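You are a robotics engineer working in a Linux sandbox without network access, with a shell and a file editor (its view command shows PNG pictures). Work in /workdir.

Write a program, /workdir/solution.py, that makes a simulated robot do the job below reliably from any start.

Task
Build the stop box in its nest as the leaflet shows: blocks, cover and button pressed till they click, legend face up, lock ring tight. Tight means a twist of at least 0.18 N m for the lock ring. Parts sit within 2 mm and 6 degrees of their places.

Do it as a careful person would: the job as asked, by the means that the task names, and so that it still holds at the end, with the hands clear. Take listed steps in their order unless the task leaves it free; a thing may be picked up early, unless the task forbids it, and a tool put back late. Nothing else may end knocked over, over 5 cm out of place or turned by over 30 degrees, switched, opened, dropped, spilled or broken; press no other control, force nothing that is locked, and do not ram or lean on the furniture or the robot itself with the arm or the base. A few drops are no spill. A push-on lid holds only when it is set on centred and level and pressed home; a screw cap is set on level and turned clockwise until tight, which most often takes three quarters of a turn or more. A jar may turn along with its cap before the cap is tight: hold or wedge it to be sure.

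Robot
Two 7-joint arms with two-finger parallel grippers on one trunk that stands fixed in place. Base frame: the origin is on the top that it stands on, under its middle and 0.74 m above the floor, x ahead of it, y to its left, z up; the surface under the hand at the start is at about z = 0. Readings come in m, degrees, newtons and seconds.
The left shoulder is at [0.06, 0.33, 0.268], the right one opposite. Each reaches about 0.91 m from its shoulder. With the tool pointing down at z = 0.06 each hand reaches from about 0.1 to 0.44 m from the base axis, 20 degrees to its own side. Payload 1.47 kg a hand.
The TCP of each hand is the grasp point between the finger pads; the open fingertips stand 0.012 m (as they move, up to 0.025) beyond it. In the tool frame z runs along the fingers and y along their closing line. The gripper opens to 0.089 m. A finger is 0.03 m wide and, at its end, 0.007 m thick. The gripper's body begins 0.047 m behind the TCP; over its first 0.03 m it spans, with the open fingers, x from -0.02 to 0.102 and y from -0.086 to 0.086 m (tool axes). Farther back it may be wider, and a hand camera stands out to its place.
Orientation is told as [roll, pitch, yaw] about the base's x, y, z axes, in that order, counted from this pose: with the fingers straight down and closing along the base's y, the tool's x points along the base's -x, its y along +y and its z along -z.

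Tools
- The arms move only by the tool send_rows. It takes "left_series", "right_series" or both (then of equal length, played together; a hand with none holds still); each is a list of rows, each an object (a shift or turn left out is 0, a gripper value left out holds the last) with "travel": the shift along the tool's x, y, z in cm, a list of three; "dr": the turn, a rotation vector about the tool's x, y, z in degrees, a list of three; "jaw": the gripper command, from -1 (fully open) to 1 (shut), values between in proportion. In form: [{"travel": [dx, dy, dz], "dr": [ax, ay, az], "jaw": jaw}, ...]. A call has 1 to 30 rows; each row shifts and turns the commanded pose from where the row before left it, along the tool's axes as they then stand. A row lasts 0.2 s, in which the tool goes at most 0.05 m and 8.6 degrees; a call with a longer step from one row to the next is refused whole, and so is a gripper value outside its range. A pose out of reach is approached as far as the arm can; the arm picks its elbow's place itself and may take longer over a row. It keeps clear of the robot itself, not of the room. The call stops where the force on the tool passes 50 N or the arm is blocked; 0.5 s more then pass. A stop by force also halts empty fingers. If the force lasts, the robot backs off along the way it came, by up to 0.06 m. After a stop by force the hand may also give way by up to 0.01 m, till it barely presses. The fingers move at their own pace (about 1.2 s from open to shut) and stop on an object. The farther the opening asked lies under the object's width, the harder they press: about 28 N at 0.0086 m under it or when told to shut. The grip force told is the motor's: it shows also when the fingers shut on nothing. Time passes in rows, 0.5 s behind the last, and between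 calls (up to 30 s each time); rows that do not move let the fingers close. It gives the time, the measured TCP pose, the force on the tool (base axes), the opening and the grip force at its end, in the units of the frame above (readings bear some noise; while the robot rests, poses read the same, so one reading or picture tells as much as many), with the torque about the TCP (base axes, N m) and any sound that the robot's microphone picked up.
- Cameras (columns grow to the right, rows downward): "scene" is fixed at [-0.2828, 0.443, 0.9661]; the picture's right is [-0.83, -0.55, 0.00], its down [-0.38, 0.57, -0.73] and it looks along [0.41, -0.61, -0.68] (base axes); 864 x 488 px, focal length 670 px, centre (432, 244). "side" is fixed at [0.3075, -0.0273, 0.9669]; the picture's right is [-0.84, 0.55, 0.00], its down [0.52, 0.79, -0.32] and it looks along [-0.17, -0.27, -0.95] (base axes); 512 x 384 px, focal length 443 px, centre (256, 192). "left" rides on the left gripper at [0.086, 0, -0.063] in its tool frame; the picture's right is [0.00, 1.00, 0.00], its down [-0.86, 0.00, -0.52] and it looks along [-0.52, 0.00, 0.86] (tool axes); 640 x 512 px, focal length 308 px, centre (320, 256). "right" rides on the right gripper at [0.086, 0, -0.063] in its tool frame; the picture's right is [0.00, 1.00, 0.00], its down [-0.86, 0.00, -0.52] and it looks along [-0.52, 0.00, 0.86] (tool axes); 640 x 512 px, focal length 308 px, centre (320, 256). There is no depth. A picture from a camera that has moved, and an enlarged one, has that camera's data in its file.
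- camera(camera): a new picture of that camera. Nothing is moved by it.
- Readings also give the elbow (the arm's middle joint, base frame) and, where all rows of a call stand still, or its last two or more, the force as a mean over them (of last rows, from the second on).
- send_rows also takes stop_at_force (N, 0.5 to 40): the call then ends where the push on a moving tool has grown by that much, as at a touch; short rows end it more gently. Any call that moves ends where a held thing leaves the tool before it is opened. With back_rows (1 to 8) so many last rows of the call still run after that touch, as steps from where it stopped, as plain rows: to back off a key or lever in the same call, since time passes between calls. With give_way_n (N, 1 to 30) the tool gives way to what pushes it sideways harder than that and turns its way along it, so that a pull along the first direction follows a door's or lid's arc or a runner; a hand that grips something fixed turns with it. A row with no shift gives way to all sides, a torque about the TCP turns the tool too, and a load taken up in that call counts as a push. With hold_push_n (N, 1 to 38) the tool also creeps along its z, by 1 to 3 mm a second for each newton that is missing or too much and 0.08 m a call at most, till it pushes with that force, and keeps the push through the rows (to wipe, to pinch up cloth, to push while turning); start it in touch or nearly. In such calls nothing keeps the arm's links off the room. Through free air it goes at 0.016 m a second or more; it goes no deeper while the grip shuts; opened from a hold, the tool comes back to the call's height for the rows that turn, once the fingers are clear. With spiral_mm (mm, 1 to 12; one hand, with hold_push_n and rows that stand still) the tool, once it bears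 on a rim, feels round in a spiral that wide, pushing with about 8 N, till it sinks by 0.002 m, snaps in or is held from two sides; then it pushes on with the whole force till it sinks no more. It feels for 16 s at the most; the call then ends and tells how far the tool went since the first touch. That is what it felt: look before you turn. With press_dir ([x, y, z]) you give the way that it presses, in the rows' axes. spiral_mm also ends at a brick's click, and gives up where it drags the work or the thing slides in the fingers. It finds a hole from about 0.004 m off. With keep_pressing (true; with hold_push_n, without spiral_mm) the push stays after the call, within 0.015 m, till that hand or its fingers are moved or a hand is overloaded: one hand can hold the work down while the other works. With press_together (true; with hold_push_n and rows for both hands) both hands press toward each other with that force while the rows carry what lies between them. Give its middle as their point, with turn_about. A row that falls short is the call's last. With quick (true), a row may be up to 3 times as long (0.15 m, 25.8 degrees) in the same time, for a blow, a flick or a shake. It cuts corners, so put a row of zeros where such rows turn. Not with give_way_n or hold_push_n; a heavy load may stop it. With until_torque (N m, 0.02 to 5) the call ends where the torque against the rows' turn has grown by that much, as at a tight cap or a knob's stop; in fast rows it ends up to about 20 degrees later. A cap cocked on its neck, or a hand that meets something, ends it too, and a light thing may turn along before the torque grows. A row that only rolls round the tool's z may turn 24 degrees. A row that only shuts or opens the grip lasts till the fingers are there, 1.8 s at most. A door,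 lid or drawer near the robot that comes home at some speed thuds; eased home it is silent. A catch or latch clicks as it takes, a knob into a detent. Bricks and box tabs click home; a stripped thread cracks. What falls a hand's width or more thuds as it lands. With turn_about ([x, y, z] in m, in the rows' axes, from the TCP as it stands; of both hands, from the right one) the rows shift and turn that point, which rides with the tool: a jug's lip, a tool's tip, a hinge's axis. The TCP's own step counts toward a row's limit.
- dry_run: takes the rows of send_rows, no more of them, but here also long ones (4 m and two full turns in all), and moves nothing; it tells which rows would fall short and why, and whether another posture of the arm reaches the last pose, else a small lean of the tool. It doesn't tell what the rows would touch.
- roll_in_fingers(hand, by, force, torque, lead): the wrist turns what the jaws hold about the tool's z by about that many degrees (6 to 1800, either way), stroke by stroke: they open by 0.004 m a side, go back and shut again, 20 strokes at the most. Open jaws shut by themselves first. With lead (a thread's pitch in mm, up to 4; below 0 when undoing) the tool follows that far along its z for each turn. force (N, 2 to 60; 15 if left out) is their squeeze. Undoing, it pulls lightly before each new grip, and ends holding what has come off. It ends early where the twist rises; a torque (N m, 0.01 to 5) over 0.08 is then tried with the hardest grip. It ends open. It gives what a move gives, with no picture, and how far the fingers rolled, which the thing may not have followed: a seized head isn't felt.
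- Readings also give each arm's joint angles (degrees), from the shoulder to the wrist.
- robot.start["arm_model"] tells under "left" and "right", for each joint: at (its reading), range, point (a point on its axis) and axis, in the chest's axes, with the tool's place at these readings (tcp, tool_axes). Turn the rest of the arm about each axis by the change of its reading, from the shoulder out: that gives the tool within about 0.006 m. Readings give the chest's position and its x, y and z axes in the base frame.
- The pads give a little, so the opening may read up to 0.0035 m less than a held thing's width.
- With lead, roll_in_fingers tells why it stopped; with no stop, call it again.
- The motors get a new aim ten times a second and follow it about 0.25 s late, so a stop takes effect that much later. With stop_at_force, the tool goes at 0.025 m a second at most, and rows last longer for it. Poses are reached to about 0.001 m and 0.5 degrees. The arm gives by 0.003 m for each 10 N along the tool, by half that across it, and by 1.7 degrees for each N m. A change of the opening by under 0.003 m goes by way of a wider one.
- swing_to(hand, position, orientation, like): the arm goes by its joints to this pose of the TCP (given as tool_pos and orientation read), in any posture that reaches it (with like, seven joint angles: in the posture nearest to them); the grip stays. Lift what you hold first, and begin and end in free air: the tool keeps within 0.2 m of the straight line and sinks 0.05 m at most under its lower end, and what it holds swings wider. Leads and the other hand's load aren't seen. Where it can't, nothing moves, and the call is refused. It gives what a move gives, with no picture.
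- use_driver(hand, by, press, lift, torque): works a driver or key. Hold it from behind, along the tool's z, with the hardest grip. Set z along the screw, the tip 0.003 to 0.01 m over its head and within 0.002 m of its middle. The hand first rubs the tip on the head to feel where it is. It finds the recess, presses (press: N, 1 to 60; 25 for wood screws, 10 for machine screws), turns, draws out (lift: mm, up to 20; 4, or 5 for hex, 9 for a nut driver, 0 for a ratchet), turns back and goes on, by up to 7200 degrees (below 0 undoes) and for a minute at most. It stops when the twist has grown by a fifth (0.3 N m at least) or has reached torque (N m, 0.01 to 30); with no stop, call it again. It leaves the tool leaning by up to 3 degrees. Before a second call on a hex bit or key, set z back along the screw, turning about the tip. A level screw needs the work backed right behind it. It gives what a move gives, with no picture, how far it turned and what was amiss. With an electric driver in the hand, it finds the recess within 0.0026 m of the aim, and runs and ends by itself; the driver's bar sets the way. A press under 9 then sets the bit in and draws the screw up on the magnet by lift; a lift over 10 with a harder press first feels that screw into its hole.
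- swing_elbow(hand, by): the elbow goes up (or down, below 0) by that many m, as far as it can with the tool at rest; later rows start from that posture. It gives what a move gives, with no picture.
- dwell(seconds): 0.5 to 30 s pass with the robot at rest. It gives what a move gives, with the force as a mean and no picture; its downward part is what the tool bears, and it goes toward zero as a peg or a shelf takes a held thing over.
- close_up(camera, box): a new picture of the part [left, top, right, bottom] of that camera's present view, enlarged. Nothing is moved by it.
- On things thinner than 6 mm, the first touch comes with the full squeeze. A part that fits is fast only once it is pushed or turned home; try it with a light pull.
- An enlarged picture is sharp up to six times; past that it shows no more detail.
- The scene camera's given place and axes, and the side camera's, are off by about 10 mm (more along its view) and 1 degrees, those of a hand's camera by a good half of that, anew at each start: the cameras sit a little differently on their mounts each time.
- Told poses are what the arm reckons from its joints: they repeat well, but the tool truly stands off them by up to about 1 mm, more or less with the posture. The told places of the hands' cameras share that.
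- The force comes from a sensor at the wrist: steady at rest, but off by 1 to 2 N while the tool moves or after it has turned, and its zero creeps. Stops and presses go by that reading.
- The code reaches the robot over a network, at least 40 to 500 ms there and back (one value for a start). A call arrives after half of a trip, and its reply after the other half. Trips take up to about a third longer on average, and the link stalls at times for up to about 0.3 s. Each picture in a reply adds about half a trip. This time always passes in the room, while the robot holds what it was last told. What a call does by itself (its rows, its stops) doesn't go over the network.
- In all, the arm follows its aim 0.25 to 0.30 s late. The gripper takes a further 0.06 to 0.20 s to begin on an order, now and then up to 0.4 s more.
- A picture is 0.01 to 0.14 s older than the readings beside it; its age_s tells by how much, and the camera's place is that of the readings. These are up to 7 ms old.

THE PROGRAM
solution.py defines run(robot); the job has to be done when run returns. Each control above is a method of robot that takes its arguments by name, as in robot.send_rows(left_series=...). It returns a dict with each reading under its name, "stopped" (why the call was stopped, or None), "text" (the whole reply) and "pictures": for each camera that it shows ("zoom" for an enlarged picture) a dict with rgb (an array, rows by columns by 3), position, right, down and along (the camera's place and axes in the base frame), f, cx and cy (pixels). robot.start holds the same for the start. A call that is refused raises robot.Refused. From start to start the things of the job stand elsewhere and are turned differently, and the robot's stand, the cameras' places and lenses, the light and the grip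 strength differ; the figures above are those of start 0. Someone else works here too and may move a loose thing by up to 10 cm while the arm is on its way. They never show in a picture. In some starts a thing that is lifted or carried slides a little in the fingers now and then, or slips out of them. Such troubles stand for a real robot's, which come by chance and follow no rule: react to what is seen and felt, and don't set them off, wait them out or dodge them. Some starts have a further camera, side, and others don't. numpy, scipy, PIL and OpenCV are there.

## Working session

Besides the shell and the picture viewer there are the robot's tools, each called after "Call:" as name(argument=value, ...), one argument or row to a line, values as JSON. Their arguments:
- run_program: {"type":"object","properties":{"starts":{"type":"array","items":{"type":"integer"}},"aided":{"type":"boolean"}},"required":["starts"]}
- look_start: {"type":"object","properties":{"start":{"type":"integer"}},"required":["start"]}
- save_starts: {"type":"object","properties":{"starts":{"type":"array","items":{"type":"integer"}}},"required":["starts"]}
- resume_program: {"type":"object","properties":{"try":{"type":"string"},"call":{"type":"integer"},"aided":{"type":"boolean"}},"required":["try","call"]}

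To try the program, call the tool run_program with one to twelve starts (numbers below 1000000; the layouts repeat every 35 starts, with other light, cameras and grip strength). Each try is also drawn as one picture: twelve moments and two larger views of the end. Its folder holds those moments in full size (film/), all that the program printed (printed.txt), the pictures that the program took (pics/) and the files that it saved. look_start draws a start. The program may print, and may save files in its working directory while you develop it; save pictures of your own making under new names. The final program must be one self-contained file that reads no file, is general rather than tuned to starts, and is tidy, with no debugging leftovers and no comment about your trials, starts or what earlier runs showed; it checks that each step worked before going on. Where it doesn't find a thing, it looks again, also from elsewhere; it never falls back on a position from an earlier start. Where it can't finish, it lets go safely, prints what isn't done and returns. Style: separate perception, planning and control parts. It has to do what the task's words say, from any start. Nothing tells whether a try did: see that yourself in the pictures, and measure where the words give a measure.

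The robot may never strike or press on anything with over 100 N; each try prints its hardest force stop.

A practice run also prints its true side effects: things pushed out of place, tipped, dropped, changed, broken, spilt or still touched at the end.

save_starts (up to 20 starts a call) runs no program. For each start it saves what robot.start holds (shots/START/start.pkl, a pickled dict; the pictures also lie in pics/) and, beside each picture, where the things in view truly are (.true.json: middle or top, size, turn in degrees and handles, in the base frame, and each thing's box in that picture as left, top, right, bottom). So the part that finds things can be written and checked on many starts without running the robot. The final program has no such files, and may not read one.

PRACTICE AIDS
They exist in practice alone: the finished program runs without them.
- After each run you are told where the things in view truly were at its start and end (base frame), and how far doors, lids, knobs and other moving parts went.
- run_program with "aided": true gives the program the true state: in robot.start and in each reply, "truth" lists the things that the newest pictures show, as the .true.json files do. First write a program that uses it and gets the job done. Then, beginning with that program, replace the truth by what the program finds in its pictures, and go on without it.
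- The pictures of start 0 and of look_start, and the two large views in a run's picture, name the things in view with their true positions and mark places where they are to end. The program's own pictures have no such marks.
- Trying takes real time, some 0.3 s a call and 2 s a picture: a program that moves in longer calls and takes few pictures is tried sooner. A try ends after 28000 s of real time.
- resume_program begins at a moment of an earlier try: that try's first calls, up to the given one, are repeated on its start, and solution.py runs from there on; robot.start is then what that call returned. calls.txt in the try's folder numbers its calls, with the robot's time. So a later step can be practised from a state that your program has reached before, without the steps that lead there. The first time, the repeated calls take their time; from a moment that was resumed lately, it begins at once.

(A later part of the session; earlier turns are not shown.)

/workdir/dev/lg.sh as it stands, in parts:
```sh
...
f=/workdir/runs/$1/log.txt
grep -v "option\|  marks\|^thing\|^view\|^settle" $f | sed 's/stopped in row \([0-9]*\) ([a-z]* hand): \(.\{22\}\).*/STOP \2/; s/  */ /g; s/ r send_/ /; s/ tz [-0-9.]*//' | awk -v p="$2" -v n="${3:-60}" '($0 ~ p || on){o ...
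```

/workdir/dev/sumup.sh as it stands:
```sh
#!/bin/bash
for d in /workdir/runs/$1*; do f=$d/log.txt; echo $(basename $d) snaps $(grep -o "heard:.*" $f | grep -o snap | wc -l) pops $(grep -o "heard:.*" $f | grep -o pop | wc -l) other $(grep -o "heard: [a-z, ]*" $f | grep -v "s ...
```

Call:
run_program(
  starts=[249,259,260,261,262,263,264,265,266,267,268,269],
)

```text
start 249: the program ran to its end; ended at 608 s after 502 calls; force stops 0; side effects: none; picture: runs/070_start249/film.png
truly, at the start (base frame, m): cable gland middle [0.466, -0.318, 0.01], turned -82.0 degrees; legend plate middle [0.358, -0.06, 0.018], turned -90.0 degrees; stop box cover middle [0.37, -0.502, 0.031], turned 132.0 degrees; lock ring middle [0.33, -0.254, 0.005], turned 11.0 degrees; mushroom button middle [0.267, -0.263, 0.014], turned -57.0 degrees; red contact block middle [0.212, -0.321, 0.022], turned -15.0 degrees; green contact block middle [0.418, -0.182, 0.022], turned -152.0 degrees; red contact block middle [0.224, -0.199, 0.022], turned 113.0 degrees; stop box base middle [0.333, -0.365, 0.021], turned -90.0 degrees; joint cover middle [0.323, 0.225, 0.083], turned -90.0 degrees; leaflet middle [0.619, -0.276, 0.133], turned -94.0 degrees; worn brake disc middle [0.283, 0.09, 0.008], turned -80.0 degrees; leaflet middle [0.622, 0.295, 0.133], turned -90.0 degrees; safety goggles middle [0.518, -0.88, 0.257], turned -80.0 degrees
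truly, at the end (base frame, m): cable gland middle [0.333, -0.41, 0.025], turned -90.0 degrees; legend plate middle [0.333, -0.365, 0.064], turned -91.0 degrees; stop box cover middle [0.333, -0.365, 0.06], turned 180.0 degrees; lock ring middle [0.333, -0.365, 0.07], turned 3.0 degrees; mushroom button middle [0.333, -0.365, 0.093], turned -131.0 degrees; red contact block middle [0.333, -0.349, 0.032], turned -90.0 degrees; green contact block middle [0.333, -0.365, 0.032], turned -90.0 degrees; red contact block middle [0.333, -0.381, 0.032], turned -91.0 degrees; stop box base middle [0.333, -0.365, 0.021], turned -90.0 degrees; leaflet middle [0.619, -0.276, 0.133], turned -94.0 degrees; joint cover middle [0.323, 0.225, 0.083], turned -90.0 degrees

start 259: the program ran to its end; ended at 549 s after 460 calls; force stops 0; side effects: none; picture: runs/070_start259/film.png
truly, at the start (base frame, m): cable gland middle [0.288, 0.205, 0.01], turned 169.0 degrees; legend plate middle [0.258, 0.14, 0.018], turned -90.0 degrees; stop box cover middle [0.188, -0.303, 0.031], turned -10.0 degrees; lock ring middle [0.331, -0.261, 0.005], turned -158.0 degrees; mushroom button middle [0.125, -0.051, 0.014], turned 151.0 degrees; red contact block middle [0.103, 0.107, 0.022], turned 16.0 degrees; green contact block middle [0.083, -0.172, 0.022], turned 64.0 degrees; red contact block middle [0.203, -0.017, 0.022], turned 132.0 degrees; safety goggles middle [0.418, -0.68, 0.257], turned -80.0 degrees; leaflet middle [0.509, -0.184, 0.133], turned -88.0 degrees; stop box base middle [0.233, -0.165, 0.021], turned -90.0 degrees; top tool cabinet drawer middle [0.316, -0.83, 0.123], slid to 0.0 (shut 0.0, open 0.375)
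truly, at the end (base frame, m): cable gland middle [0.233, -0.21, 0.025], turned -91.0 degrees; legend plate middle [0.233, -0.165, 0.064], turned -91.0 degrees; stop box cover middle [0.233, -0.165, 0.06], turned -1.0 degrees; lock ring middle [0.233, -0.165, 0.07], turned 165.0 degrees; mushroom button middle [0.233, -0.165, 0.093], turned -134.0 degrees; red contact block middle [0.233, -0.149, 0.032], turned -91.0 degrees; green contact block middle [0.233, -0.165, 0.032], turned -91.0 degrees; red contact block middle [0.233, -0.181, 0.032], turned -91.0 degrees; stop box base middle [0.233, -0.165, 0.021], turned -91.0 degrees; joint cover middle [0.223, 0.425, 0.083], turned -90.0 degrees; leaflet middle [0.509, -0.184, 0.133], turned -88.0 degrees; leaflet middle [0.522, 0.495, 0.133], turned -90.0 degrees
truly, parts that move: top tool cabinet drawer slides from 0 (shut) to 375 (open) mm: 0 at the start, 0 to 0 on the way, 0 at the end

start 260: the program ran to its end; ended at 614 s after 408 calls; force stops 0; side effects: none; picture: runs/070_start260/film.png
truly, at the start (base frame, m): cable gland middle [0.309, -0.196, 0.01], turned 89.0 degrees; legend plate middle [0.308, 0.19, 0.018], turned -90.0 degrees; stop box cover middle [0.291, -0.301, 0.031], turned 26.0 degrees; lock ring middle [0.393, -0.151, 0.005], turned -153.0 degrees; mushroom button middle [0.225, 0.033, 0.014], turned -46.0 degrees; red contact block middle [0.204, 0.138, 0.022], turned 72.0 degrees; green contact block middle [0.373, -0.057, 0.022], turned -167.0 degrees; red contact block middle [0.277, 0.271, 0.022], turned -37.0 degrees; safety goggles middle [0.468, -0.63, 0.257], turned -80.0 degrees; leaflet middle [0.567, -0.142, 0.133], turned -92.0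 degrees; top tool cabinet drawer middle [0.366, -0.78, 0.123], slid to 0.0 (shut 0.0, open 0.375); second tool cabinet drawer middle [0.366, -0.78, 0.015], slid to 0.0 (shut 0.0, open 0.375); stop box base middle [0.283, -0.115, 0.021], turned -90.0 degrees
truly, at the end (base frame, m): cable gland middle [0.283, -0.16, 0.025], turned -91.0 degrees; legend plate middle [0.283, -0.115, 0.064], turned -91.0 degrees; stop box cover middle [0.283, -0.115, 0.06], turned 0.0 degrees; lock ring middle [0.283, -0.115, 0.07], turned 155.0 degrees; mushroom button middle [0.283, -0.115, 0.093], turned -59.0 degrees; red contact block middle [0.283, -0.131, 0.032], turned -90.0 degrees; green contact block middle [0.283, -0.115, 0.032], turned -90.0 degrees; red contact block middle [0.283, -0.099, 0.032], turned 89.0 degrees; stop box base middle [0.283, -0.115, 0.021], turned -91.0 degrees; leaflet middle [0.567, -0.142, 0.133], turned -92.0 degrees; leaflet middle [0.572, 0.545, 0.133], turned -90.0 degrees; worn brake disc middle [0.233, 0.34, 0.008], turned -80.0 degrees
truly, parts that move: top tool cabinet drawer slides from 0 (shut) to 375 (open) mm: 0 at the start, 0 to 0 on the way, 0 at the end; second tool cabinet drawer slides from 0 (shut) to 375 (open) mm: 0 at the start, 0 to 0 on the way, 0 at the end

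start 261: the program ran to its end; ended at 823 s after 638 calls; force stops 0; side effects: none; picture: runs/070_start261/film.png
truly, at the start (base frame, m): cable gland middle [0.383, -0.066, 0.01], turned -30.0 degrees; legend plate middle [0.308, 0.19, 0.018], turned -90.0 degrees; stop box cover middle [0.252, -0.291, 0.031], turned 65.0 degrees; lock ring middle [0.341, -0.206, 0.005], turned 45.0 degrees; mushroom button middle [0.062, -0.2, 0.014], turned 73.0 degrees; red contact block middle [0.385, 0.186, 0.022], turned -125.0 degrees; green contact block middle [0.376, -0.12, 0.022], turned -111.0 degrees; red contact block middle [0.235, -0.006, 0.022], turned 37.0 degrees; safety goggles middle [0.468, -0.63, 0.257], turned -80.0 degrees; leaflet middle [0.563, -0.093, 0.133], turned -93.0 degrees; stop box base middle [0.283, -0.115, 0.021], turned -90.0 degrees; top tool cabinet drawer middle [0.366, -0.78, 0.123], slid to 0.0 (shut 0.0, open 0.375); second tool cabinet drawer middle [0.366, -0.78, 0.015], slid to 0.0 (shut 0.0, open 0.375)
truly, at the end (base frame, m): cable gland middle [0.283, -0.16, 0.025], turned -91.0 degrees; legend plate middle [0.283, -0.115, 0.064], turned -89.0 degrees; stop box cover middle [0.283, -0.115, 0.06], turned 90.0 degrees; lock ring middle [0.283, -0.115, 0.07], turned 157.0 degrees; mushroom button middle [0.283, -0.115, 0.093], turned 43.0 degrees; red contact block middle [0.283, -0.099, 0.032], turned -91.0 degrees; green contact block middle [0.283, -0.115, 0.032], turned 90.0 degrees; red contact block middle [0.283, -0.131, 0.032], turned -90.0 degrees; stop box base middle [0.283, -0.115, 0.021], turned -91.0 degrees; leaflet middle [0.563, -0.093, 0.133], turned -93.0 degrees; leaflet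 middle [0.572, 0.545, 0.133], turned -90.0 degrees
truly, parts that move: top tool cabinet drawer slides from 0 (shut) to 375 (open) mm: 0 at the start, 0 to 0 on the way, 0 at the end; second tool cabinet drawer slides from 0 (shut) to 375 (open) mm: 0 at the start, 0 to 0 on the way, 0 at the end
Trying again: the red block slipped out of the fingers.
Trying again: the red block slipped out of the fingers.
Trying again: the legend slipped out of the fingers.

start 262: the program ran to its end; ended at 627 s after 551 calls; force stops 0; side effects: none; picture: runs/070_start262/film.png
truly, at the start (base frame, m): cable gland middle [0.279, -0.037, 0.01], turned 146.0 degrees; legend plate middle [0.358, -0.06, 0.018], turned -90.0 degrees; stop box cover middle [0.182, -0.293, 0.031], turned -154.0 degrees; lock ring middle [0.339, -0.481, 0.005], turned 67.0 degrees; mushroom button middle [0.251, -0.478, 0.014], turned -111.0 degrees; red contact block middle [0.225, -0.389, 0.022], turned 16.0 degrees; green contact block middle [0.369, -0.243, 0.022], turned -170.0 degrees; red contact block middle [0.45, 0.024, 0.022], turned 156.0 degrees; joint cover middle [0.323, 0.225, 0.083], turned -90.0 degrees; worn brake disc middle [0.283, 0.09, 0.008], turned -80.0 degrees; leaflet middle [0.594, -0.324, 0.133], turned -99.0 degrees; leaflet middle [0.622, 0.295, 0.133], turned -90.0 degrees; safety goggles middle [0.518, -0.88, 0.257], turned -80.0 degrees
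truly, at the end (base frame, m): cable gland middle [0.333, -0.41, 0.025], turned -91.0 degrees; legend plate middle [0.333, -0.365, 0.064], turned -91.0 degrees; stop box cover middle [0.333, -0.365, 0.06], turned 179.0 degrees; lock ring middle [0.333, -0.365, 0.07], turned 104.0 degrees; mushroom button middle [0.333, -0.365, 0.093], turned -67.0 degrees; red contact block middle [0.333, -0.381, 0.032], turned -90.0 degrees; green contact block middle [0.333, -0.365, 0.032], turned 89.0 degrees; red contact block middle [0.333, -0.349, 0.032], turned 90.0 degrees; stop box base middle [0.333, -0.365, 0.021], turned -91.0 degrees; leaflet middle [0.594, -0.324, 0.133], turned -99.0 degrees; joint cover middle [0.323, 0.225, 0.083], turned -90.0 degrees
Trying again: the red block slipped out of the fingers.

start 263: the program ran to its end; ended at 951 s after 644 calls; force stops 0; side effects: none; picture: runs/070_start263/film.png
truly, at the start (base frame, m): cable gland middle [0.205, -0.295, 0.01], turned 9.0 degrees; legend plate middle [0.358, -0.06, 0.018], turned -90.0 degrees; stop box cover middle [0.335, -0.228, 0.031], turned -144.0 degrees; lock ring middle [0.206, -0.371, 0.005], turned 134.0 degrees; mushroom button middle [0.463, -0.231, 0.014], turned 23.0 degrees; red contact block middle [0.477, -0.145, 0.022], turned -29.0 degrees; green contact block middle [0.516, 0.023, 0.022], turned 73.0 degrees; red contact block middle [0.197, -0.24, 0.022], turned 22.0 degrees; leaflet middle [0.623, -0.289, 0.133], turned -90.0 degrees; joint cover middle [0.323, 0.225, 0.083], turned -90.0 degrees; stop box base middle [0.333, -0.365, 0.021], turned -90.0 degrees; worn brake disc middle [0.283, 0.09, 0.008], turned -80.0 degrees; leaflet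 middle [0.622, 0.295, 0.133], turned -90.0 degrees
truly, at the end (base frame, m): cable gland middle [0.192, -0.186, 0.012], turned 16.0 degrees; legend plate middle [0.358, -0.06, 0.018], turned -90.0 degrees; stop box cover middle [0.335, -0.228, 0.031], turned -144.0 degrees; lock ring middle [0.206, -0.371, 0.005], turned 134.0 degrees; mushroom button middle [0.463, -0.231, 0.014], turned 23.0 degrees; red contact block middle [0.333, -0.349, 0.032], turned 90.0 degrees; green contact block middle [0.333, -0.365, 0.032], turned 90.0 degrees; red contact block middle [0.333, -0.381, 0.032], turned -90.0 degrees; stop box base middle [0.333, -0.365, 0.021], turned -90.0 degrees; leaflet middle [0.623, -0.289, 0.133], turned -90.0 degrees; joint cover middle [0.323, 0.225, 0.083], turned -90.0 degrees
Trying again: the gland slipped out of the fingers.
Stopped: the gland was not found. Not done: gland, cover, legend, ring, button.

start 264: the program ran to its end; ended at 602 s after 466 calls; force stops 0; side effects: none; picture: runs/070_start264/film.png
truly, at the start (base frame, m): cable gland middle [0.362, -0.237, 0.01], turned -28.0 degrees; legend plate middle [0.358, -0.06, 0.018], turned -90.0 degrees; stop box cover middle [0.242, -0.18, 0.031], turned -126.0 degrees; lock ring middle [0.466, -0.446, 0.005], turned -140.0 degrees; mushroom button middle [0.238, -0.627, 0.014], turned -179.0 degrees; red contact block middle [0.433, -0.229, 0.022], turned -151.0 degrees; green contact block middle [0.227, -0.515, 0.022], turned 122.0 degrees; red contact block middle [0.172, -0.37, 0.022], turned -8.0 degrees; worn brake disc middle [0.283, 0.09, 0.008], turned -80.0 degrees; joint cover middle [0.323, 0.225, 0.083], turned -90.0 degrees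; leaflet middle [0.628, -0.314, 0.133], turned -92.0 degrees; stop box base middle [0.333, -0.365, 0.021], turned -90.0 degrees; leaflet middle [0.622, 0.295, 0.133], turned -90.0 degrees; safety goggles middle [0.518, -0.88, 0.257], turned -80.0 degrees
truly, at the end (base frame, m): cable gland middle [0.333, -0.41, 0.025], turned -90.0 degrees; legend plate middle [0.333, -0.365, 0.064], turned -91.0 degrees; stop box cover middle [0.333, -0.365, 0.06], turned 179.0 degrees; lock ring middle [0.333, -0.365, 0.07], turned 17.0 degrees; mushroom button middle [0.333, -0.365, 0.093], turned 122.0 degrees; red contact block middle [0.333, -0.349, 0.032], turned -90.0 degrees; green contact block middle [0.333, -0.365, 0.032], turned 90.0 degrees; red contact block middle [0.333, -0.381, 0.032], turned 89.0 degrees; stop box base middle [0.333, -0.365, 0.021], turned -90.0 degrees; leaflet middle [0.628, -0.314, 0.133], turned -92.0 degrees; joint cover middle [0.323, 0.225, 0.083], turned -90.0 degrees
truly, parts that move: second tool cabinet drawer slides from 0 (shut) to 375 (open) mm: 0 at the start, 0 to 0 on the way, 0 at the end

start 265: the program ran to its end; ended at 565 s after 515 calls; force stops 0; side effects: none; picture: runs/070_start265/film.png
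truly, at the start (base frame, m): cable gland middle [0.174, -0.375, 0.01], turned -138.0 degrees; legend plate middle [0.358, -0.06, 0.018], turned -90.0 degrees; stop box cover middle [0.292, -0.483, 0.031], turned -103.0 degrees; lock ring middle [0.325, -0.227, 0.005], turned -4.0 degrees; mushroom button middle [0.453, -0.465, 0.014], turned 139.0 degrees; red contact block middle [0.233, -0.324, 0.022], turned 83.0 degrees; green contact block middle [0.202, -0.228, 0.022], turned -171.0 degrees; red contact block middle [0.433, -0.251, 0.022], turned 74.0 degrees; stop box base middle [0.333, -0.365, 0.021], turned -90.0 degrees; leaflet middle [0.598, -0.373, 0.133], turned -89.0 degrees; worn brake disc middle [0.283, 0.09, 0.008], turned -80.0 degrees; joint cover middle [0.323, 0.225, 0.083], turned -90.0 degrees
truly, at the end (base frame, m): cable gland middle [0.333, -0.41, 0.025], turned -91.0 degrees; legend plate middle [0.333, -0.365, 0.064], turned -91.0 degrees; stop box cover middle [0.333, -0.365, 0.06], turned -1.0 degrees; lock ring middle [0.333, -0.365, 0.07], turned -28.0 degrees; mushroom button middle [0.333, -0.365, 0.093], turned -89.0 degrees; red contact block middle [0.333, -0.381, 0.032], turned -91.0 degrees; green contact block middle [0.333, -0.365, 0.032], turned 90.0 degrees; red contact block middle [0.333, -0.349, 0.032], turned 89.0 degrees; stop box base middle [0.333, -0.365, 0.021], turned -91.0 degrees; leaflet middle [0.598, -0.373, 0.133], turned -89.0 degrees; joint cover middle [0.323, 0.225, 0.083], turned -90.0 degrees
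Trying again: the fingers did not get hold of the button.

start 266: the program ran to its end; ended at 534 s after 455 calls; force stops 0; side effects: none; picture: runs/070_start266/film.png
truly, at the start (base frame, m): cable gland middle [0.366, -0.209, 0.01], turned -144.0 degrees; legend plate middle [0.358, -0.06, 0.018], turned -90.0 degrees; stop box cover middle [0.281, -0.231, 0.031], turned 18.0 degrees; lock ring middle [0.414, -0.472, 0.005], turned 12.0 degrees; mushroom button middle [0.23, -0.54, 0.014], turned 77.0 degrees; red contact block middle [0.21, -0.404, 0.022], turned 30.0 degrees; green contact block middle [0.128, -0.063, 0.022], turned 173.0 degrees; red contact block middle [0.296, -0.086, 0.022], turned -33.0 degrees; leaflet middle [0.611, -0.235, 0.133], turned -92.0 degrees; worn brake disc middle [0.283, 0.09, 0.008], turned -80.0 degrees; stop box base middle [0.333, -0.365, 0.021], turned -90.0 degrees; joint cover middle [0.323, 0.225, 0.083], turned -90.0 degrees; safety goggles middle [0.518, -0.88, 0.257], turned -80.0 degrees; leaflet middle [0.622, 0.295, 0.133], turned -90.0 degrees
truly, at the end (base frame, m): cable gland middle [0.333, -0.41, 0.025], turned -91.0 degrees; legend plate middle [0.333, -0.365, 0.064], turned -90.0 degrees; stop box cover middle [0.333, -0.365, 0.06], turned 0.0 degrees; lock ring middle [0.333, -0.365, 0.07], turned 19.0 degrees; mushroom button middle [0.333, -0.365, 0.093], turned 105.0 degrees; red contact block middle [0.333, -0.381, 0.032], turned -91.0 degrees; green contact block middle [0.333, -0.365, 0.032], turned 89.0 degrees; red contact block middle [0.333, -0.349, 0.032], turned 90.0 degrees; stop box base middle [0.333, -0.365, 0.021], turned -91.0 degrees;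 leaflet middle [0.611, -0.235, 0.133], turned -92.0 degrees; joint cover middle [0.323, 0.225, 0.083], turned -90.0 degrees

start 267: the program ran to its end; ended at 655 s after 574 calls; force stops 0; side effects: none; picture: runs/070_start267/film.png
truly, at the start (base frame, m): cable gland middle [0.226, -0.388, 0.01], turned -85.0 degrees; legend plate middle [0.358, -0.06, 0.018], turned -90.0 degrees; stop box cover middle [0.364, -0.585, 0.031], turned 20.0 degrees; lock ring middle [0.412, -0.376, 0.005], turned 127.0 degrees; mushroom button middle [0.38, -0.483, 0.014], turned -59.0 degrees; red contact block middle [0.169, -0.454, 0.022], turned -170.0 degrees; green contact block middle [0.337, -0.184, 0.022], turned -103.0 degrees; red contact block middle [0.245, -0.251, 0.022], turned 170.0 degrees; leaflet middle [0.589, -0.261, 0.133], turned -88.0 degrees; worn brake disc middle [0.283, 0.09, 0.008], turned -80.0 degrees; joint cover middle [0.323, 0.225, 0.083], turned -90.0 degrees; stop box base middle [0.333, -0.365, 0.021], turned -90.0 degrees
truly, at the end (base frame, m): cable gland middle [0.333, -0.409, 0.025], turned -90.0 degrees; legend plate middle [0.333, -0.365, 0.064], turned -90.0 degrees; stop box cover middle [0.333, -0.365, 0.06], turned -90.0 degrees; lock ring middle [0.333, -0.365, 0.07], turned -76.0 degrees; mushroom button middle [0.333, -0.365, 0.093], turned -31.0 degrees; red contact block middle [0.333, -0.381, 0.032], turned 90.0 degrees; green contact block middle [0.333, -0.365, 0.032], turned 90.0 degrees; red contact block middle [0.333, -0.349, 0.032], turned 90.0 degrees; stop box base middle [0.333, -0.365, 0.021], turned -90.0 degrees; leaflet middle [0.589, -0.261, 0.133], turned -88.0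 degrees; joint cover middle [0.323, 0.225, 0.083], turned -90.0 degrees
truly, parts that move: top tool cabinet drawer slides from 0 (shut) to 375 (open) mm: 0 at the start, 0 to 0 on the way, 0 at the end; second tool cabinet drawer slides from 0 (shut) to 375 (open) mm: 0 at the start, 0 to 0 on the way, 0 at the end
Trying again: the red block slipped out of the fingers.
Trying again: the fingers did not get hold of the gland.

start 268: the program ran to its end; ended at 672 s after 503 calls; force stops 0; side effects: none; picture: runs/070_start268/film.png
truly, at the start (base frame, m): cable gland middle [0.452, -0.072, 0.01], turned -66.0 degrees; legend plate middle [0.358, -0.06, 0.018], turned -90.0 degrees; stop box cover middle [0.2, -0.164, 0.031], turned 109.0 degrees; lock ring middle [0.239, -0.477, 0.005], turned 179.0 degrees; mushroom button middle [0.365, -0.246, 0.014], turned 75.0 degrees; red contact block middle [0.381, -0.468, 0.022], turned -107.0 degrees; green contact block middle [0.294, -0.23, 0.022], turned 162.0 degrees; red contact block middle [0.108, -0.019, 0.022], turned -9.0 degrees; leaflet middle [0.538, -0.37, 0.133], turned -94.0 degrees; stop box base middle [0.333, -0.365, 0.021], turned -90.0 degrees; joint cover middle [0.323, 0.225, 0.083], turned -90.0 degrees; worn brake disc middle [0.283, 0.09, 0.008], turned -80.0 degrees; leaflet middle [0.622, 0.295, 0.133], turned -90.0 degrees
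truly, at the end (base frame, m): cable gland middle [0.333, -0.41, 0.025], turned -91.0 degrees; legend plate middle [0.333, -0.365, 0.064], turned -91.0 degrees; stop box cover middle [0.333, -0.365, 0.06], turned 89.0 degrees; lock ring middle [0.333, -0.365, 0.07], turned -146.0 degrees; mushroom button middle [0.333, -0.365, 0.093], turned 13.0 degrees; red contact block middle [0.333, -0.381, 0.032], turned 89.0 degrees; green contact block middle [0.333, -0.365, 0.032], turned 89.0 degrees; red contact block middle [0.333, -0.349, 0.032], turned -91.0 degrees; stop box base middle [0.333, -0.365, 0.021], turned -91.0 degrees; leaflet middle [0.538, -0.37, 0.133], turned -94.0 degrees; joint cover middle [0.323, 0.225, 0.083], turned -90.0 degrees

start 269: the program ran to its end; ended at 1097 s after 903 calls; force stops 1, the hardest at 50 N; side effects: none; picture: runs/070_start269/film.png
truly, at the start (base frame, m): cable gland middle [0.307, -0.228, 0.01], turned 163.0 degrees; legend plate middle [0.358, -0.06, 0.018], turned -90.0 degrees; stop box cover middle [0.407, -0.513, 0.031], turned -76.0 degrees; lock ring middle [0.394, -0.218, 0.005], turned 175.0 degrees; mushroom button middle [0.212, -0.249, 0.014], turned 91.0 degrees; red contact block middle [0.227, -0.079, 0.022], turned 54.0 degrees; green contact block middle [0.169, -0.112, 0.022], turned 36.0 degrees; red contact block middle [0.38, -0.134, 0.022], turned 45.0 degrees; leaflet middle [0.595, -0.274, 0.133], turned -93.0 degrees; worn brake disc middle [0.283, 0.09, 0.008], turned -80.0 degrees; stop box base middle [0.333, -0.365, 0.021], turned -90.0 degrees; safety goggles middle [0.518, -0.88, 0.257], turned -80.0 degrees; leaflet middle [0.622, 0.295, 0.133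], turned -90.0 degrees
truly, at the end (base frame, m): cable gland middle [0.333, -0.41, 0.025], turned -91.0 degrees; legend plate middle [0.333, -0.365, 0.064], turned -91.0 degrees; stop box cover middle [0.333, -0.365, 0.06], turned 0.0 degrees; lock ring middle [0.333, -0.365, 0.07], turned 106.0 degrees; mushroom button middle [0.333, -0.365, 0.093], turned 58.0 degrees; red contact block middle [0.333, -0.381, 0.032], turned -90.0 degrees; green contact block middle [0.333, -0.365, 0.032], turned -91.0 degrees; red contact block middle [0.333, -0.349, 0.032], turned -91.0 degrees; stop box base middle [0.333, -0.365, 0.021], turned -91.0 degrees; leaflet middle [0.654, -0.254, 0.133], turned -90.0 degrees
Trying again: the red block slipped out of the fingers.
Trying again: the red block slipped out of the fingers.
Trying again: the fingers did not get hold of the red block.
Trying again: the fingers did not get hold of the red block.
Trying again: the fingers did not get hold of the red block.
Trying again: the fingers did not get hold of the red block.
Trying again: the fingers did not get hold of the red block.
Trying again: the fingers did not get hold of the red block.
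Trying again: the fingers did not get hold of the red block.
```

```bash
cd /workdir; dev/sumup.sh 070; grep -n "NO TOUCH" runs/070*/log.txt; awk '/^STEP gland/{on=1} on' runs/070_start263/log.txt | grep "^LEAD\|^locate\|SLIPPED\|^GRASP\|^PUT\|option" | cut -c1-140 | awk '/option/{s=s" "$3"/"$5; next} {if (s) print "   "s; s=""; print}' | cut -c1-260 | head -50
```

```text
070_start249 snaps 5 pops 0 other | presses 1 | aside 3 | tighten 0.01 0.31 -0.01 0
070_start259 snaps 5 pops 0 other | presses 1 | aside 2 | tighten 0.0 0.26 0.0 0
070_start260 snaps 5 pops 0 other | presses 2 | aside 0 | tighten 0.0 0.26 0.01 0
070_start261 snaps 5 pops 0 other 1 thud | presses 1 | aside 3 | tighten 0.0 0.03 0.01 tighten 0.0 0.3 0.0 0
070_start262 snaps 5 pops 0 other | presses 1 | aside 2 | tighten 0.01 0.02 -0.01 tighten 0.0 0.26 0.0 0
070_start263 snaps 3 pops 0 other | presses 0 | aside 2 | 0
070_start264 snaps 5 pops 0 other | presses 1 | aside 2 | tighten 0.0 0.3 -0.01 0
070_start265 snaps 5 pops 0 other | presses 1 | aside 3 | tighten -0.01 0.28 -0.01 0
070_start266 snaps 5 pops 0 other | presses 1 | aside 1 | tighten 0.0 0.27 0.0 0
070_start267 snaps 5 pops 0 other | presses 1 | aside 2 | tighten 0.0 0.26 0.0 0
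070_start268 snaps 5 pops 0 other | presses 1 | aside 1 | tighten -0.01 -0.01 -0.03 tighten 0.01 0.29 0.0 0
070_start269 snaps 5 pops 0 other | presses 1 | aside 3 | tighten 0.0 0.31 0.0 0
runs/070_start249/log.txt:199:NO TOUCH DOWN 31.700740863350557
GRASP gland right [ 193.24 -296.03    0.      6.  ] lean 0 tool [ 198.19 -295.51   28.88    6.  ] tilt 15 26 42 False cost 7
PUT ASIDE [ 231.26 -152.14    0.1    40.  ] lean 0 True
GRASP gland right [ 231.26 -152.14    0.     40.  ] lean 0 tool [ 237.77 -146.67   34.3    40.  ] tilt 0 26.2 41.2 True cost -11
SLIPPED gland
LEAD gland [ 240.7  -143.85   15.  ]
    0.42/0.81 0.41/0.81 0.36/0.75 0.37/0.75 0.36/0.74 0.37/0.75 0.39/0.76 0.40/0.75 0.37/0.73 0.36/0.76 0.45/0.82 0.45/0.82 0.43/0.82 0.44/0.81 0.37/0.74 0.36/0.74 0.36/0.74 0.32/0.74 0.37/0.75 0.41/0.75 0.39/0.74 0.37/0.77 0.47/0.81 0.45/0.81 0.45/0.82 0.45/0
locate gland 1.05 flat 1.13 [ 185.76 -186.9    15.74] lean 87.6 90.0
LEAD gland [ 185.61 -186.24   13.1 ]
    0.36/0.78 0.35/0.78 0.31/0.75 0.33/0.73 0.32/0.72 0.33/0.71 0.33/0.72 0.36/0.71 0.31/0.72 0.33/0.72 0.35/0.76 0.37/0.78 0.38/0.78 0.34/0.79 0.30/0.77 0.34/0.73 0.32/0.73 0.31/0.72 0.32/0.72 0.31/0.73 0.32/0.73 0.30/0.73 0.34/0.76 0.35/0.78 0.35/0.76 0.36/0
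locate gland 1.01 flat 1.04 [ 188.54 -186.48   19.54] lean 54.7 90.0
LEAD gland [ 191.78 -186.42   19.  ]
    0.38/0.78 0.33/0.78 0.30/0.77 0.33/0.73 0.35/0.73 0.36/0.70 0.33/0.71 0.32/0.73 0.33/0.73 0.32/0.72 0.32/0.76 0.41/0.78 0.35/0.77 0.32/0.75 0.36/0.74 0.32/0.71 0.27/0.67 0.32/0.66 0.37/0.65 0.40/0.65 0.32/0.67 0.29/0.69 0.32/0.71 0.36/0.76 0.37/0.77 0.34/0
locate gland 1.06 flat 1.08 [ 189.2  -186.8    22.14] lean 55.0 90.0
LEAD gland [ 335.28 -227.93   35.  ]
    0.43/0.57 0.42/0.56 0.39/0.56 0.43/0.55 0.42/0.56 0.41/0.56 0.39/0.56 0.42/0.56 0.41/0.55 0.41/0.55 0.42/0.56 0.43/0.56 0.41/0.56 0.44/0.56 0.42/0.56 0.37/0.57 0.39/0.56 0.40/0.56 0.44/0.57 0.37/0.57 0.45/0.56 0.44/0.56 0.48/0.56 0.42/0.57 0.47/0.56 0.42/0
locate gland 1.08 flat 0.45 [ 336.15 -227.6    36.77] lean 80.5 90.0
LEAD gland [ 345.79 -312.6    99.  ]
    0.37/0.42 0.34/0.42 0.36/0.41 0.31/0.41 0.34/0.41 0.34/0.41 0.35/0.41 0.34/0.41 0.38/0.41 0.35/0.41 0.33/0.42 0.36/0.42 0.26/0.42 0.19/0.42 0.19/0.42 0.25/0.42 0.23/0.41 0.28/0.41 0.25/0.40 0.20/0.40 0.20/0.40 0.27/0.40 0.33/0.41 0.27/0.42 0.23/0.42 0.23/0
locate gland 0.80 flat 0.63 [ 335.23 -227.24   38.72] lean 108.0 90.0
LEAD gland [ 299.98 -334.3     3.  ]
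    0.39/0.37 0.22/0.36 0.24/0.36 0.21/0.36 0.30/0.36 0.22/0.35 0.18/0.35 0.21/0.36 0.17/0.36 0.17/0.34 0.27/0.35 0.34/0.36 0.53/0.36 0.47/0.37 0.62/0.36 0.59/0.36 0.59/0.35 0.64/0.36 0.56/0.37 0.58/0.36 0.52/0.36 0.57/0.36 0.61/0.35 0.56/0.36 0.62/0.36 0.57/0
locate gland 0.00 flat 0.68 [ 240.7  -143.85   65.44] lean 0.1 90.0
LEAD gland [ 368.55 -335.71    3.  ]
    0.15/0.21 0.19/0.21 0.19/0.21 0.17/0.20 0.18/0.20 0.18/0.20 0.20/0.20 0.17/0.20 0.16/0.20 0.14/0.20 0.11/0.20 0.14/0.21 0.19/0.21 0.16/0.20 0.16/0.20 0.19/0.20 0.20/0.19 0.24/0.20 0.27/0.20 0.35/0.21 0.18/0.20 0.18/0.20 0.15/0.19 0.17/0.20 0.24/0.21 0.30/0
locate gland 0.28 flat 0.49 [ 363.76 -335.62   14.35] lean 76.8 90.0
LEAD gland [ 368.34 -371.62   59.  ]
    0.00/0.20 0.00/0.20 0.00/0.19 0.00/0.19 0.00/0.19 0.00/0.19 0.00/0.19 0.00/0.19 0.00/0.19 0.00/0.20 0.00/0.20 0.00/0.20 0.00/0.20 0.00/0.19 0.00/0.18 0.00/0.18 0.00/0.19 0.00/0.19 0.00/0.20 0.00/0.20 0.00/0.19 0.00/0.19 0.00/0.19 0.00/0.19 0.00/0.20 0.00/0
locate gland 0.00 flat 0.77 [ 240.7  -143.85   65.44] lean 0.1 90.0
LEAD gland [383.09 156.32  35.  ]
    0.24/0.51 0.21/0.49 0.19/0.48 0.21/0.50 0.22/0.49 0.20/0.49 0.24/0.48 0.23/0.49 0.25/0.49 0.18/0.49 0.18/0.48 0.22/0.51 0.21/0.51 0.22/0.49 0.17/0.48 0.18/0.49 0.17/0.48 0.20/0.48 0.17/0.48 0.20/0.48 0.19/0.49 0.19/0.48 0.18/0.48 0.19/0.50 0.22/0.49 0.20/0
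locate gland 0.75 flat 0.68 [367.57 201.48  18.41] lean 95.0 90.0
LEAD gland [ -3.03 -29.63  39.  ]
    0.27/0.45 0.16/0.44 0.21/0.42 0.22/0.42 0.21/0.41 0.20/0.41 0.17/0.43 0.18/0.42 0.23/0.43 0.21/0.42 0.21/0.43 0.20/0.43 0.25/0.45 0.14/0.43 0.19/0.42 0.24/0.42 0.21/0.41 0.21/0.40 0.20/0.42 0.19/0.42 0.20/0.43 0.20/0.41 0.17/0.42 0.24/0.44 0.21/0.44 0.17/0
locate gland 0.72 flat 0.11 [ -5.72 -28.59 101.84] lean 85.9 90.0
LEAD gland [59.84  9.78 27.  ]
    0.25/0.45 0.25/0.43 0.24/0.39 0.24/0.40 0.20/0.41 0.20/0.38 0.23/0.41 0.22/0.41 0.25/0.39 0.23/0.39 0.25/0.42 0.24/0.44 0.31/0.44 0.26/0.43 0.21/0.41 0.23/0.40 0.20/0.41 0.24/0.38 0.24/0.42 0.23/0.40 0.23/0.40 0.24/0.40 0.25/0.41 0.25/0.45 0.25/0.45 0.26/0
locate gland 0.75 flat 0.17 [55.47 32.47 84.57] lean 92.0 90.0
LEAD gland [ 367.56 -396.23   15.  ]
    0.42/0.17 0.45/0.17 0.43/0.17 0.41/0.17 0.44/0.17 0.49/0.17 0.47/0.17 0.39/0.17 0.36/0.17 0.47/0.17 0.46/0.16 0.40/0.16 0.41/0.17 0.45/0.17 0.44/0.17 0.36/0.17 0.43/0.17 0.46/0.17 0.45/0.17 0.41/0.17 0.40/0.17 0.40/0.16 0.51/0.17 0.43/0.17 0.43/0.17 0.38/0
locate gland 0.50 flat 0.67 [ 356.5  -391.99    8.56] lean 128.1 90.0
LEAD gland [ 472.41 -642.59   11.  ]
    0.07/0.07 0.11/0.06 0.10/0.06 0.08/0.06 0.07/0.06 0.10/0.06 0.10/0.06 0.09/0.07 0.08/0.07 0.14/0.06 0.13/0.06 0.10/0.07 0.10/0.07 0.10/0.07 0.07/0.06 0.14/0.06 0.13/0.06 0.09/0.07 0.09/0.06 0.09/0.06 0.08/0.06 0.08/0.06 0.09/0.06 0.10/0.07 0.10/0.07 0.10/0
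locate gland 0.00 flat 0.16 [ 240.7  -143.85   65.44] lean 0.1 90.0
LEAD gland [ 383.61 -654.03    3.  ]
    0.10/0.08 0.11/0.08 0.07/0.07 0.07/0.07 0.08/0.08 0.07/0.07 0.07/0.07 0.08/0.07 0.06/0.07 0.05/0.07 0.06/0.07 0.09/0.08 0.07/0.08 0.10/0.08 0.06/0.07 0.06/0.07 0.06/0.08 0.09/0.07 0.10/0.07 0.08/0.07 0.05/0.07 0.07/0.07 0.08/0.07 0.08/0.08 0.11/0.08 0.07/0
locate gland 0.00 flat 0.16 [ 240.7  -143.85   65.44] lean 0.1 0.0
LEAD gland [351.18 216.6    3.  ]
    0.12/0.27 0.08/0.28 0.08/0.28 0.10/0.27 0.13/0.26 0.09/0.28 0.09/0.29 0.07/0.29 0.12/0.28 0.08/0.27 0.09/0.27 0.08/0.28 0.11/0.29 0.13/0.28 0.06/0.27 0.08/0.27 0.10/0.27 0.12/0.28 0.09/0.27 0.10/0.28 0.09/0.27 0.10/0.26 0.09/0.27 0.08/0.27 0.09/0.27 0.11/0
locate gland 0.00 flat 0.37 [ 240.7  -143.85   65.44] lean 0.1 90.0
LEAD gland [-27.93 -55.97  39.  ]
```

```bash
cd /workdir; grep -n "^LEAD\|^locate\|SLIPPED\|^GRASP\|^PUT\|^STEP\|MISHAP\|passe\|50 N\|DRAG\|NOT FREE" runs/070_start269/log.txt | cut -c1-190 | head -60
```

```text
38:STEP red block
39:GRASP red block right [ 379.72 -134.73    0.     45.  ] lean 0 tool [ 384.67 -129.78   54.36   45.  ] tilt 0 34 49 True cost -12
72:STEP green block
73:GRASP green block right [ 170.95 -112.74    0.     39.  ] lean 0 tool [ 176.39 -108.33   54.36   39.  ] tilt 0 34 49 True cost -16
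104:STEP red block
105:GRASP red block right [226.06 -77.73   0.    51.  ] lean 0 tool [230.46 -72.29  54.36  51.  ] tilt 0 34 49 True cost -16
123:SLIPPED red block
124:MISHAP the red block slipped out of the fingers
125:LEAD red block [ 332.33 -381.48   32.  ]
162:locate red block 0.42 flat 0.47 [ 330.57 -374.56   43.51] lean 17.8 0.0
168:LEAD red block [ 449.37 -422.53    7.  ]
190:locate red block 1.63 flat 1.53 [ 446.07 -421.16   16.18] lean 90.1 90.0
197:GRASP red block right [ 423.97 -418.94   17.1    85.62] lean 90 tool [ 427.27 -419.2    46.01   -4.38] tilt 30 12 28 False cost 56
221:SLIPPED red block
222:MISHAP the red block slipped out of the fingers
223:LEAD red block [ 699.29 -252.24   15.  ]
234:LEAD red block [ 507.58 -184.01   43.  ]
257:locate red block 1.71 flat 1.52 [ 530.94 -186.42    4.53] lean 90.6 90.0
264:GRASP red block right [ 536.95 -207.03    6.05  135.57] lean 90 tool [ 513.8  -166.67   28.47  -50.85] tilt 62 34 54 False cost 221
274:MISHAP the fingers did not get hold of the red block
275:LEAD red block [ 529.74 -186.25   15.  ]
304:locate red block 1.75 flat 1.76 [ 536.98 -194.32    5.96] lean 90.2 90.0
311:GRASP red block right [ 536.55 -216.32    6.05  -78.74] lean 90 tool [ 528.76 -170.44   28.47  -71.06] tilt 62 34 54 False cost 271
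319:MISHAP the fingers did not get hold of the red block
320:LEAD red block [ 536.96 -194.32   15.  ]
349:locate red block 1.54 flat 1.56 [ 537.05 -194.08    5.74] lean 90.2 90.0
361:GRASP red block left [ 536.56 -216.18    6.05  -28.93] lean 90 tool [ 528.82 -170.29   28.47  -71.12] tilt 62 34 54 False cost 299
370:MISHAP the fingers did not get hold of the red block
371:LEAD red block [ 536.99 -194.18   15.  ]
402:locate red block 1.59 flat 1.60 [ 536.93 -194.13    6.38] lean 90.2 90.0
409:GRASP red block right [ 536.59 -216.37    6.05  -90.24] lean 90 tool [ 528.79 -170.5    28.47  -71.04] tilt 62 34 54 False cost 319
418:MISHAP the fingers did not get hold of the red block
419:LEAD red block [ 536.99 -194.37   15.  ]
448:locate red block 1.52 flat 1.54 [ 537.09 -194.26    6.06] lean 90.5 90.0
460:GRASP red block left [ 536.67 -216.22    6.05  149.12] lean 90 tool [ 532.65 -195.75   27.51 -161.18] tilt 31 43 63 False cost 339
468:MISHAP the fingers did not get hold of the red block
469:LEAD red block [ 537.12 -194.23   15.  ]
471:    465.7 l swing 0 [ 599.    81.6  213.5 -106.2] F [ 0.  -1.  -0.7] tz -0.01 gap 62.8 0.1 J [ 25   0  89 -66] stopped (left hand): the force on the tool passed its limit at 50 N (the re
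501:locate red block 1.71 flat 1.70 [ 536.97 -194.32    6.1 ] lean 90.2 90.0
513:GRASP red block left [ 536.61 -216.33    6.05   65.63] lean 90 tool [ 528.75 -170.47   28.47  -70.96] tilt 62 34 54 False cost 346
522:MISHAP the fingers did not get hold of the red block
523:LEAD red block [ 536.98 -194.34   15.  ]
554:locate red block 1.57 flat 1.55 [ 536.74 -194.67    6.86] lean 86.0 90.0
561:GRASP red block right [ 536.47 -216.12    6.05  -91.43] lean 90 tool [ 534.38 -186.87   25.91  -71.05] tilt 62 34 54 False cost 365
570:MISHAP the fingers did not get hold of the red block
571:LEAD red block [ 536.87 -194.12   15.  ]
600:locate red block 1.64 flat 1.65 [ 536.98 -194.14    5.93] lean 90.1 90.0
607:GRASP red block right [ 536.55 -216.14    6.05  -68.4 ] lean 90 tool [ 524.32 -193.92   26.11  178.98] tilt 15 43 59 False cost 367
625:PUT ASIDE [ 221.17 -132.56   12.5    60.47] lean 90 False
627:LEAD red block [ 240.25 -143.53   15.  ]
656:locate red block 1.84 flat 1.84 [ 240.26 -143.87    6.12] lean 89.6 90.0
663:GRASP red block right [ 221.47 -132.43    6.05   18.35] lean 90 tool [ 243.37 -145.7    26.94  -31.21] tilt 15 34 50 False cost 14
682:PUT ASIDE [ 239.74 -142.77   -0.12  -79.99] lean 3 False
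684:LEAD red block [ 239.96 -143.9    15.  ]
713:locate red block 1.82 flat 1.82 [ 239.02 -143.24   21.38] lean 0.0 0.0
720:GRASP red block right [ 239.05 -143.26   -0.    -80.3 ] lean 0 tool [ 237.87 -136.36   54.36   99.7 ] tilt 0 34 49 True cost -15
751:STEP gland
752:GRASP gland right [ 319.32 -232.03    0.    162.  ] lean 0 tool [ 311.23 -229.4    34.3   -18.  ] tilt 0 26.2 41.2 True cost -15
791:STEP cover
792:GRASP cover right [ 406.32 -513.23    0.     12.  ] lean 0 tool [ 406.32 -513.23   31.89  -78.  ] tilt 0 68 83 True cost -15
```

```bash
cd /workdir; sed -n '197,233p;461,476p' runs/070_start269/log.txt | grep -v "^view\|option\|marks" | sed 's/  */ /g; s/ tz [-0-9.]*//' | cut -c1-170
```

```text
GRASP red block right [ 423.97 -418.94 17.1 85.62] lean 90 tool [ 427.27 -419.2 46.01 -4.38] tilt 30 12 28 False cost 56
 178.1 r send_ 1 [ 400.9 -338.2 215.4 120.1] F [ 0.2 0.6 -0.3] gap 28.0 0.1 J [-31 0 152 -92]
 180.3 r swing 0 [ 392.4 -416.5 149.9 -4.6] F [-0.5 0.6 -0.1] gap 28.0 0.1 J [-35 -10 175 -18]
 181.4 r send_ 2 [ 392.4 -416.4 100.8 -4.3] F [-0.4 0.6 0.1] gap 28.0 0.1 J [-22 -20 176 -22]
 184.7 r dwell 0 [ 392.3 -416.3 100.9 -4.3] F [-0.4 0.4 0. ] gap 28.0 0.0 J [-22 -20 176 -22]
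 185.5 r send_ 1 [ 392.3 -416.3 100.9 -4.4] F [-0.4 0.4 0.1] gap 28.0 0.0 J [-22 -20 176 -22]
 188.9 r send_ 14 [ 427.7 -419. 46.3 -4.3] F [-0.1 0.2 -0.2] gap 28.0 0.0 J [ -11 -116 169 -22]
 190.3 r send_ 1 [ 427.5 -419.3 45.9 -4.3] F [-0.1 0.1 -0.2] gap 12.0 25.7 J [ -11 -116 169 -22]
 191.6 r send_ 3 [ 427. -419.1 50.4 -4.3] F [0.1 0.1 0. ] gap 12.0 25.5 J [ -9 -111 169 -18]
 193.6 r send_ 5 [ 391.7 -416.2 101.2 -4.2] F [ 0. 0.1 -0.2] gap 12.0 24.9 J [ 20 -122 163 64]
 197.1 r send_ 10 [ 391.9 -416.8 330.7 -4.3] F [ 0.1 -0.1 -0.5] gap 12.0 24.6 J [ 42 -137 128 111]
refused 2 [ 234.27 -111.52 330. -80. ] [ 76.45 8.09 0. 107.95 -29.91 130.37 151.89]
refused 1 [ 673.18 -266.22 330. -62.27] [ 18.35 5.55 0. 114.5 -85.34 48.11 121.86]
refused 0 [ 620.28 -411.68 330. -11.23] [ -7.74 -8.32 0. 127.8 -32.7 19.37 33.73]
refused 2 [ 234.27 -111.52 260. -80. ] [ 75.65 12.48 0. 113.74 -27.25 121.09 157.14]
refused 1 [ 660.33 -265.55 260. -60.63] [ 17.64 8.37 -0. 119.32 -88.39 44.97 130.12]
refused 0 [ 597.39 -413.8 260. -15.3 ] [ -9.61 -6.39 -0. 134.73 -39.53 14.67 42.96]
refused 2 [202.27 -63.52 260. -80. ] [ 80.42 19.78 0. 103.28 -23.08 125.62 159.79]
refused 1 [ 679.81 -225. 260. -67.53] [ 22.3 13.69 0. 114.61 -93.32 49.5 137.08]
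refused 0 [ 611.72 -404.56 260. -11.06] [ -8.2 -3.92 0. 131.73 -51.22 15.75 52.3 ]
refused 2 [202.27 -63.52 260. -80. ] [ 80.42 19.78 0. 103.28 -23.08 125.62 159.79]
 202.2 r swing 0 [ 671.5 -243.2 227.3 -44.2] F [-1.3 -0.3 1.8] gap 1.6 0.0 J [ 12 -28 120 135] stopped (right hand): the held thing left the tool; the commanded pose is n
 203.1 r send_ 1 [ 670.8 -241.6 226.5 -43.3] F [-2.6 0.9 2.5] gap 0.0 21.9 J [ 12 -28 120 134]
 204.3 r send_ 1 [ 670.5 -242.7 225.6 -43.3] F [-2.2 -0.4 1.9] gap 16.0 0.0 J [ 12 -28 120 135]
SLIPPED red block
MISHAP the red block slipped out of the fingers
LEAD red block [ 699.29 -252.24 15. ]
 208.3 r send_ 1 [ 670.4 -242.1 225.1 -43.2] F [-1.5 1. 0.2] gap 88.8 0.5 J [ 12 -28 120 134]
 211.9 r swing 0 [ 465. -387.2 336.4 -149.8] F [0.2 1.1 0.5] gap 88.8 0.0 J [-34 0 141 109]
 214.5 r swing 0 [ 377.9 -408.9 336.7 -150.3] F [0.5 1. 0.3] gap 88.8 0.2 J [-49 0 149 102]
 218.8 r swing 0 [387.4 -72. 336.9 150. ] F [ 0.5 0.2 -0.4] gap 88.8 0.1 J [-18 2 125 -80]
 219.9 r swing 0 [ 465.7 -117.7 336.6 149.8] F [ 0.7 0.4 -0.7] gap 88.8 0.0 J [-15 1 124 -89]
 221.6 r swing 0 [386.9 -72.3 336.5 149.8] F [ 0.7 0. -0.4] gap 88.8 0.1 J [-18 1 125 -79]
 224.3 r swing 0 [ 360.3 -229.6 379.7 -0.3] F [ 0.5 -0.4 -0.1] gap 88.8 0.0 J [-30 0 120 19]
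 448.6 l send_ 1 [290.4 522.2 380.4 40.1] F [0.3 0.2 0.9] gap 62.8 0.1 J [-33 -1 122 1]
 451.5 l swing 0 [ 498.5 -208.3 149.9 -161.3] F [-0.9 -1.6 2.1] gap 62.8 0.2 J [ 45 1 70 -86]
 453.0 l send_ 3 [ 499.1 -207.2 82.5 -161.2] F [-1.4 -1.9 1.8] gap 62.8 0.0 J [ 50 0 72 -81]
 455.1 l dwell 0 [ 499.1 -207.4 82.8 -161.1] F [-1.2 -1.8 2. ] gap 62.8 0.0 J [ 50 0 72 -81]
 456.0 l send_ 1 [ 499.1 -207.4 82.8 -161.1] F [-1.2 -1.8 1.8] gap 62.8 0.1 J [ 50 0 72 -81]
 459.6 l send_ 15 [ 532.7 -197.4 29.6 -161.1] F [-1.9 0. 2.5] gap 63.2 0.5 J [ 57 0 69 -82]
 461.2 l send_ 5 [ 499.5 -206.1 80.2 -161.4] F [-0.3 0. 0.2] gap 62.8 0.0 J [ 50 1 72 -81]
MISHAP the fingers did not get hold of the red block
LEAD red block [ 537.12 -194.23 15. ]
 464.1 l send_ 3 [ 498.7 -206.2 149. -161.4] F [-0.5 0. -0.2] gap 62.8 0.1 J [ 45 2 70 -86]
 465.7 l swing 0 [ 599. 81.6 213.5 -106.2] F [ 0. -1. -0.7] gap 62.8 0.1 J [ 25 0 89 -66] stopped (left hand): the force on the tool passed its limit at 50 N (the reading
 467.5 l send_ 2 [ 599.8 83.5 259. -106.1] F [ 0.9 1.3 -0.7] gap 62.8 0.0 J [ 23 1 83 -68]
 470.5 l swing 0 [290.2 523.4 379.9 39.9] F [ 1.4 2.2 -0.9] gap 62.8 0.1 J [-33 -1 122 0]
 471.9 r swing 0 [ 291.3 -433. 380.1 -40.1] F [ 0.5 -0.8 0.6] gap 88.8 0.0 J [-42 0 127 16]
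 474.7 r swing 0 [364.3 -94.1 252.5 -30. ] F [ 0.1 -0.4 0.5] gap 88.8 0.0 J [-20 2 140 109]
```

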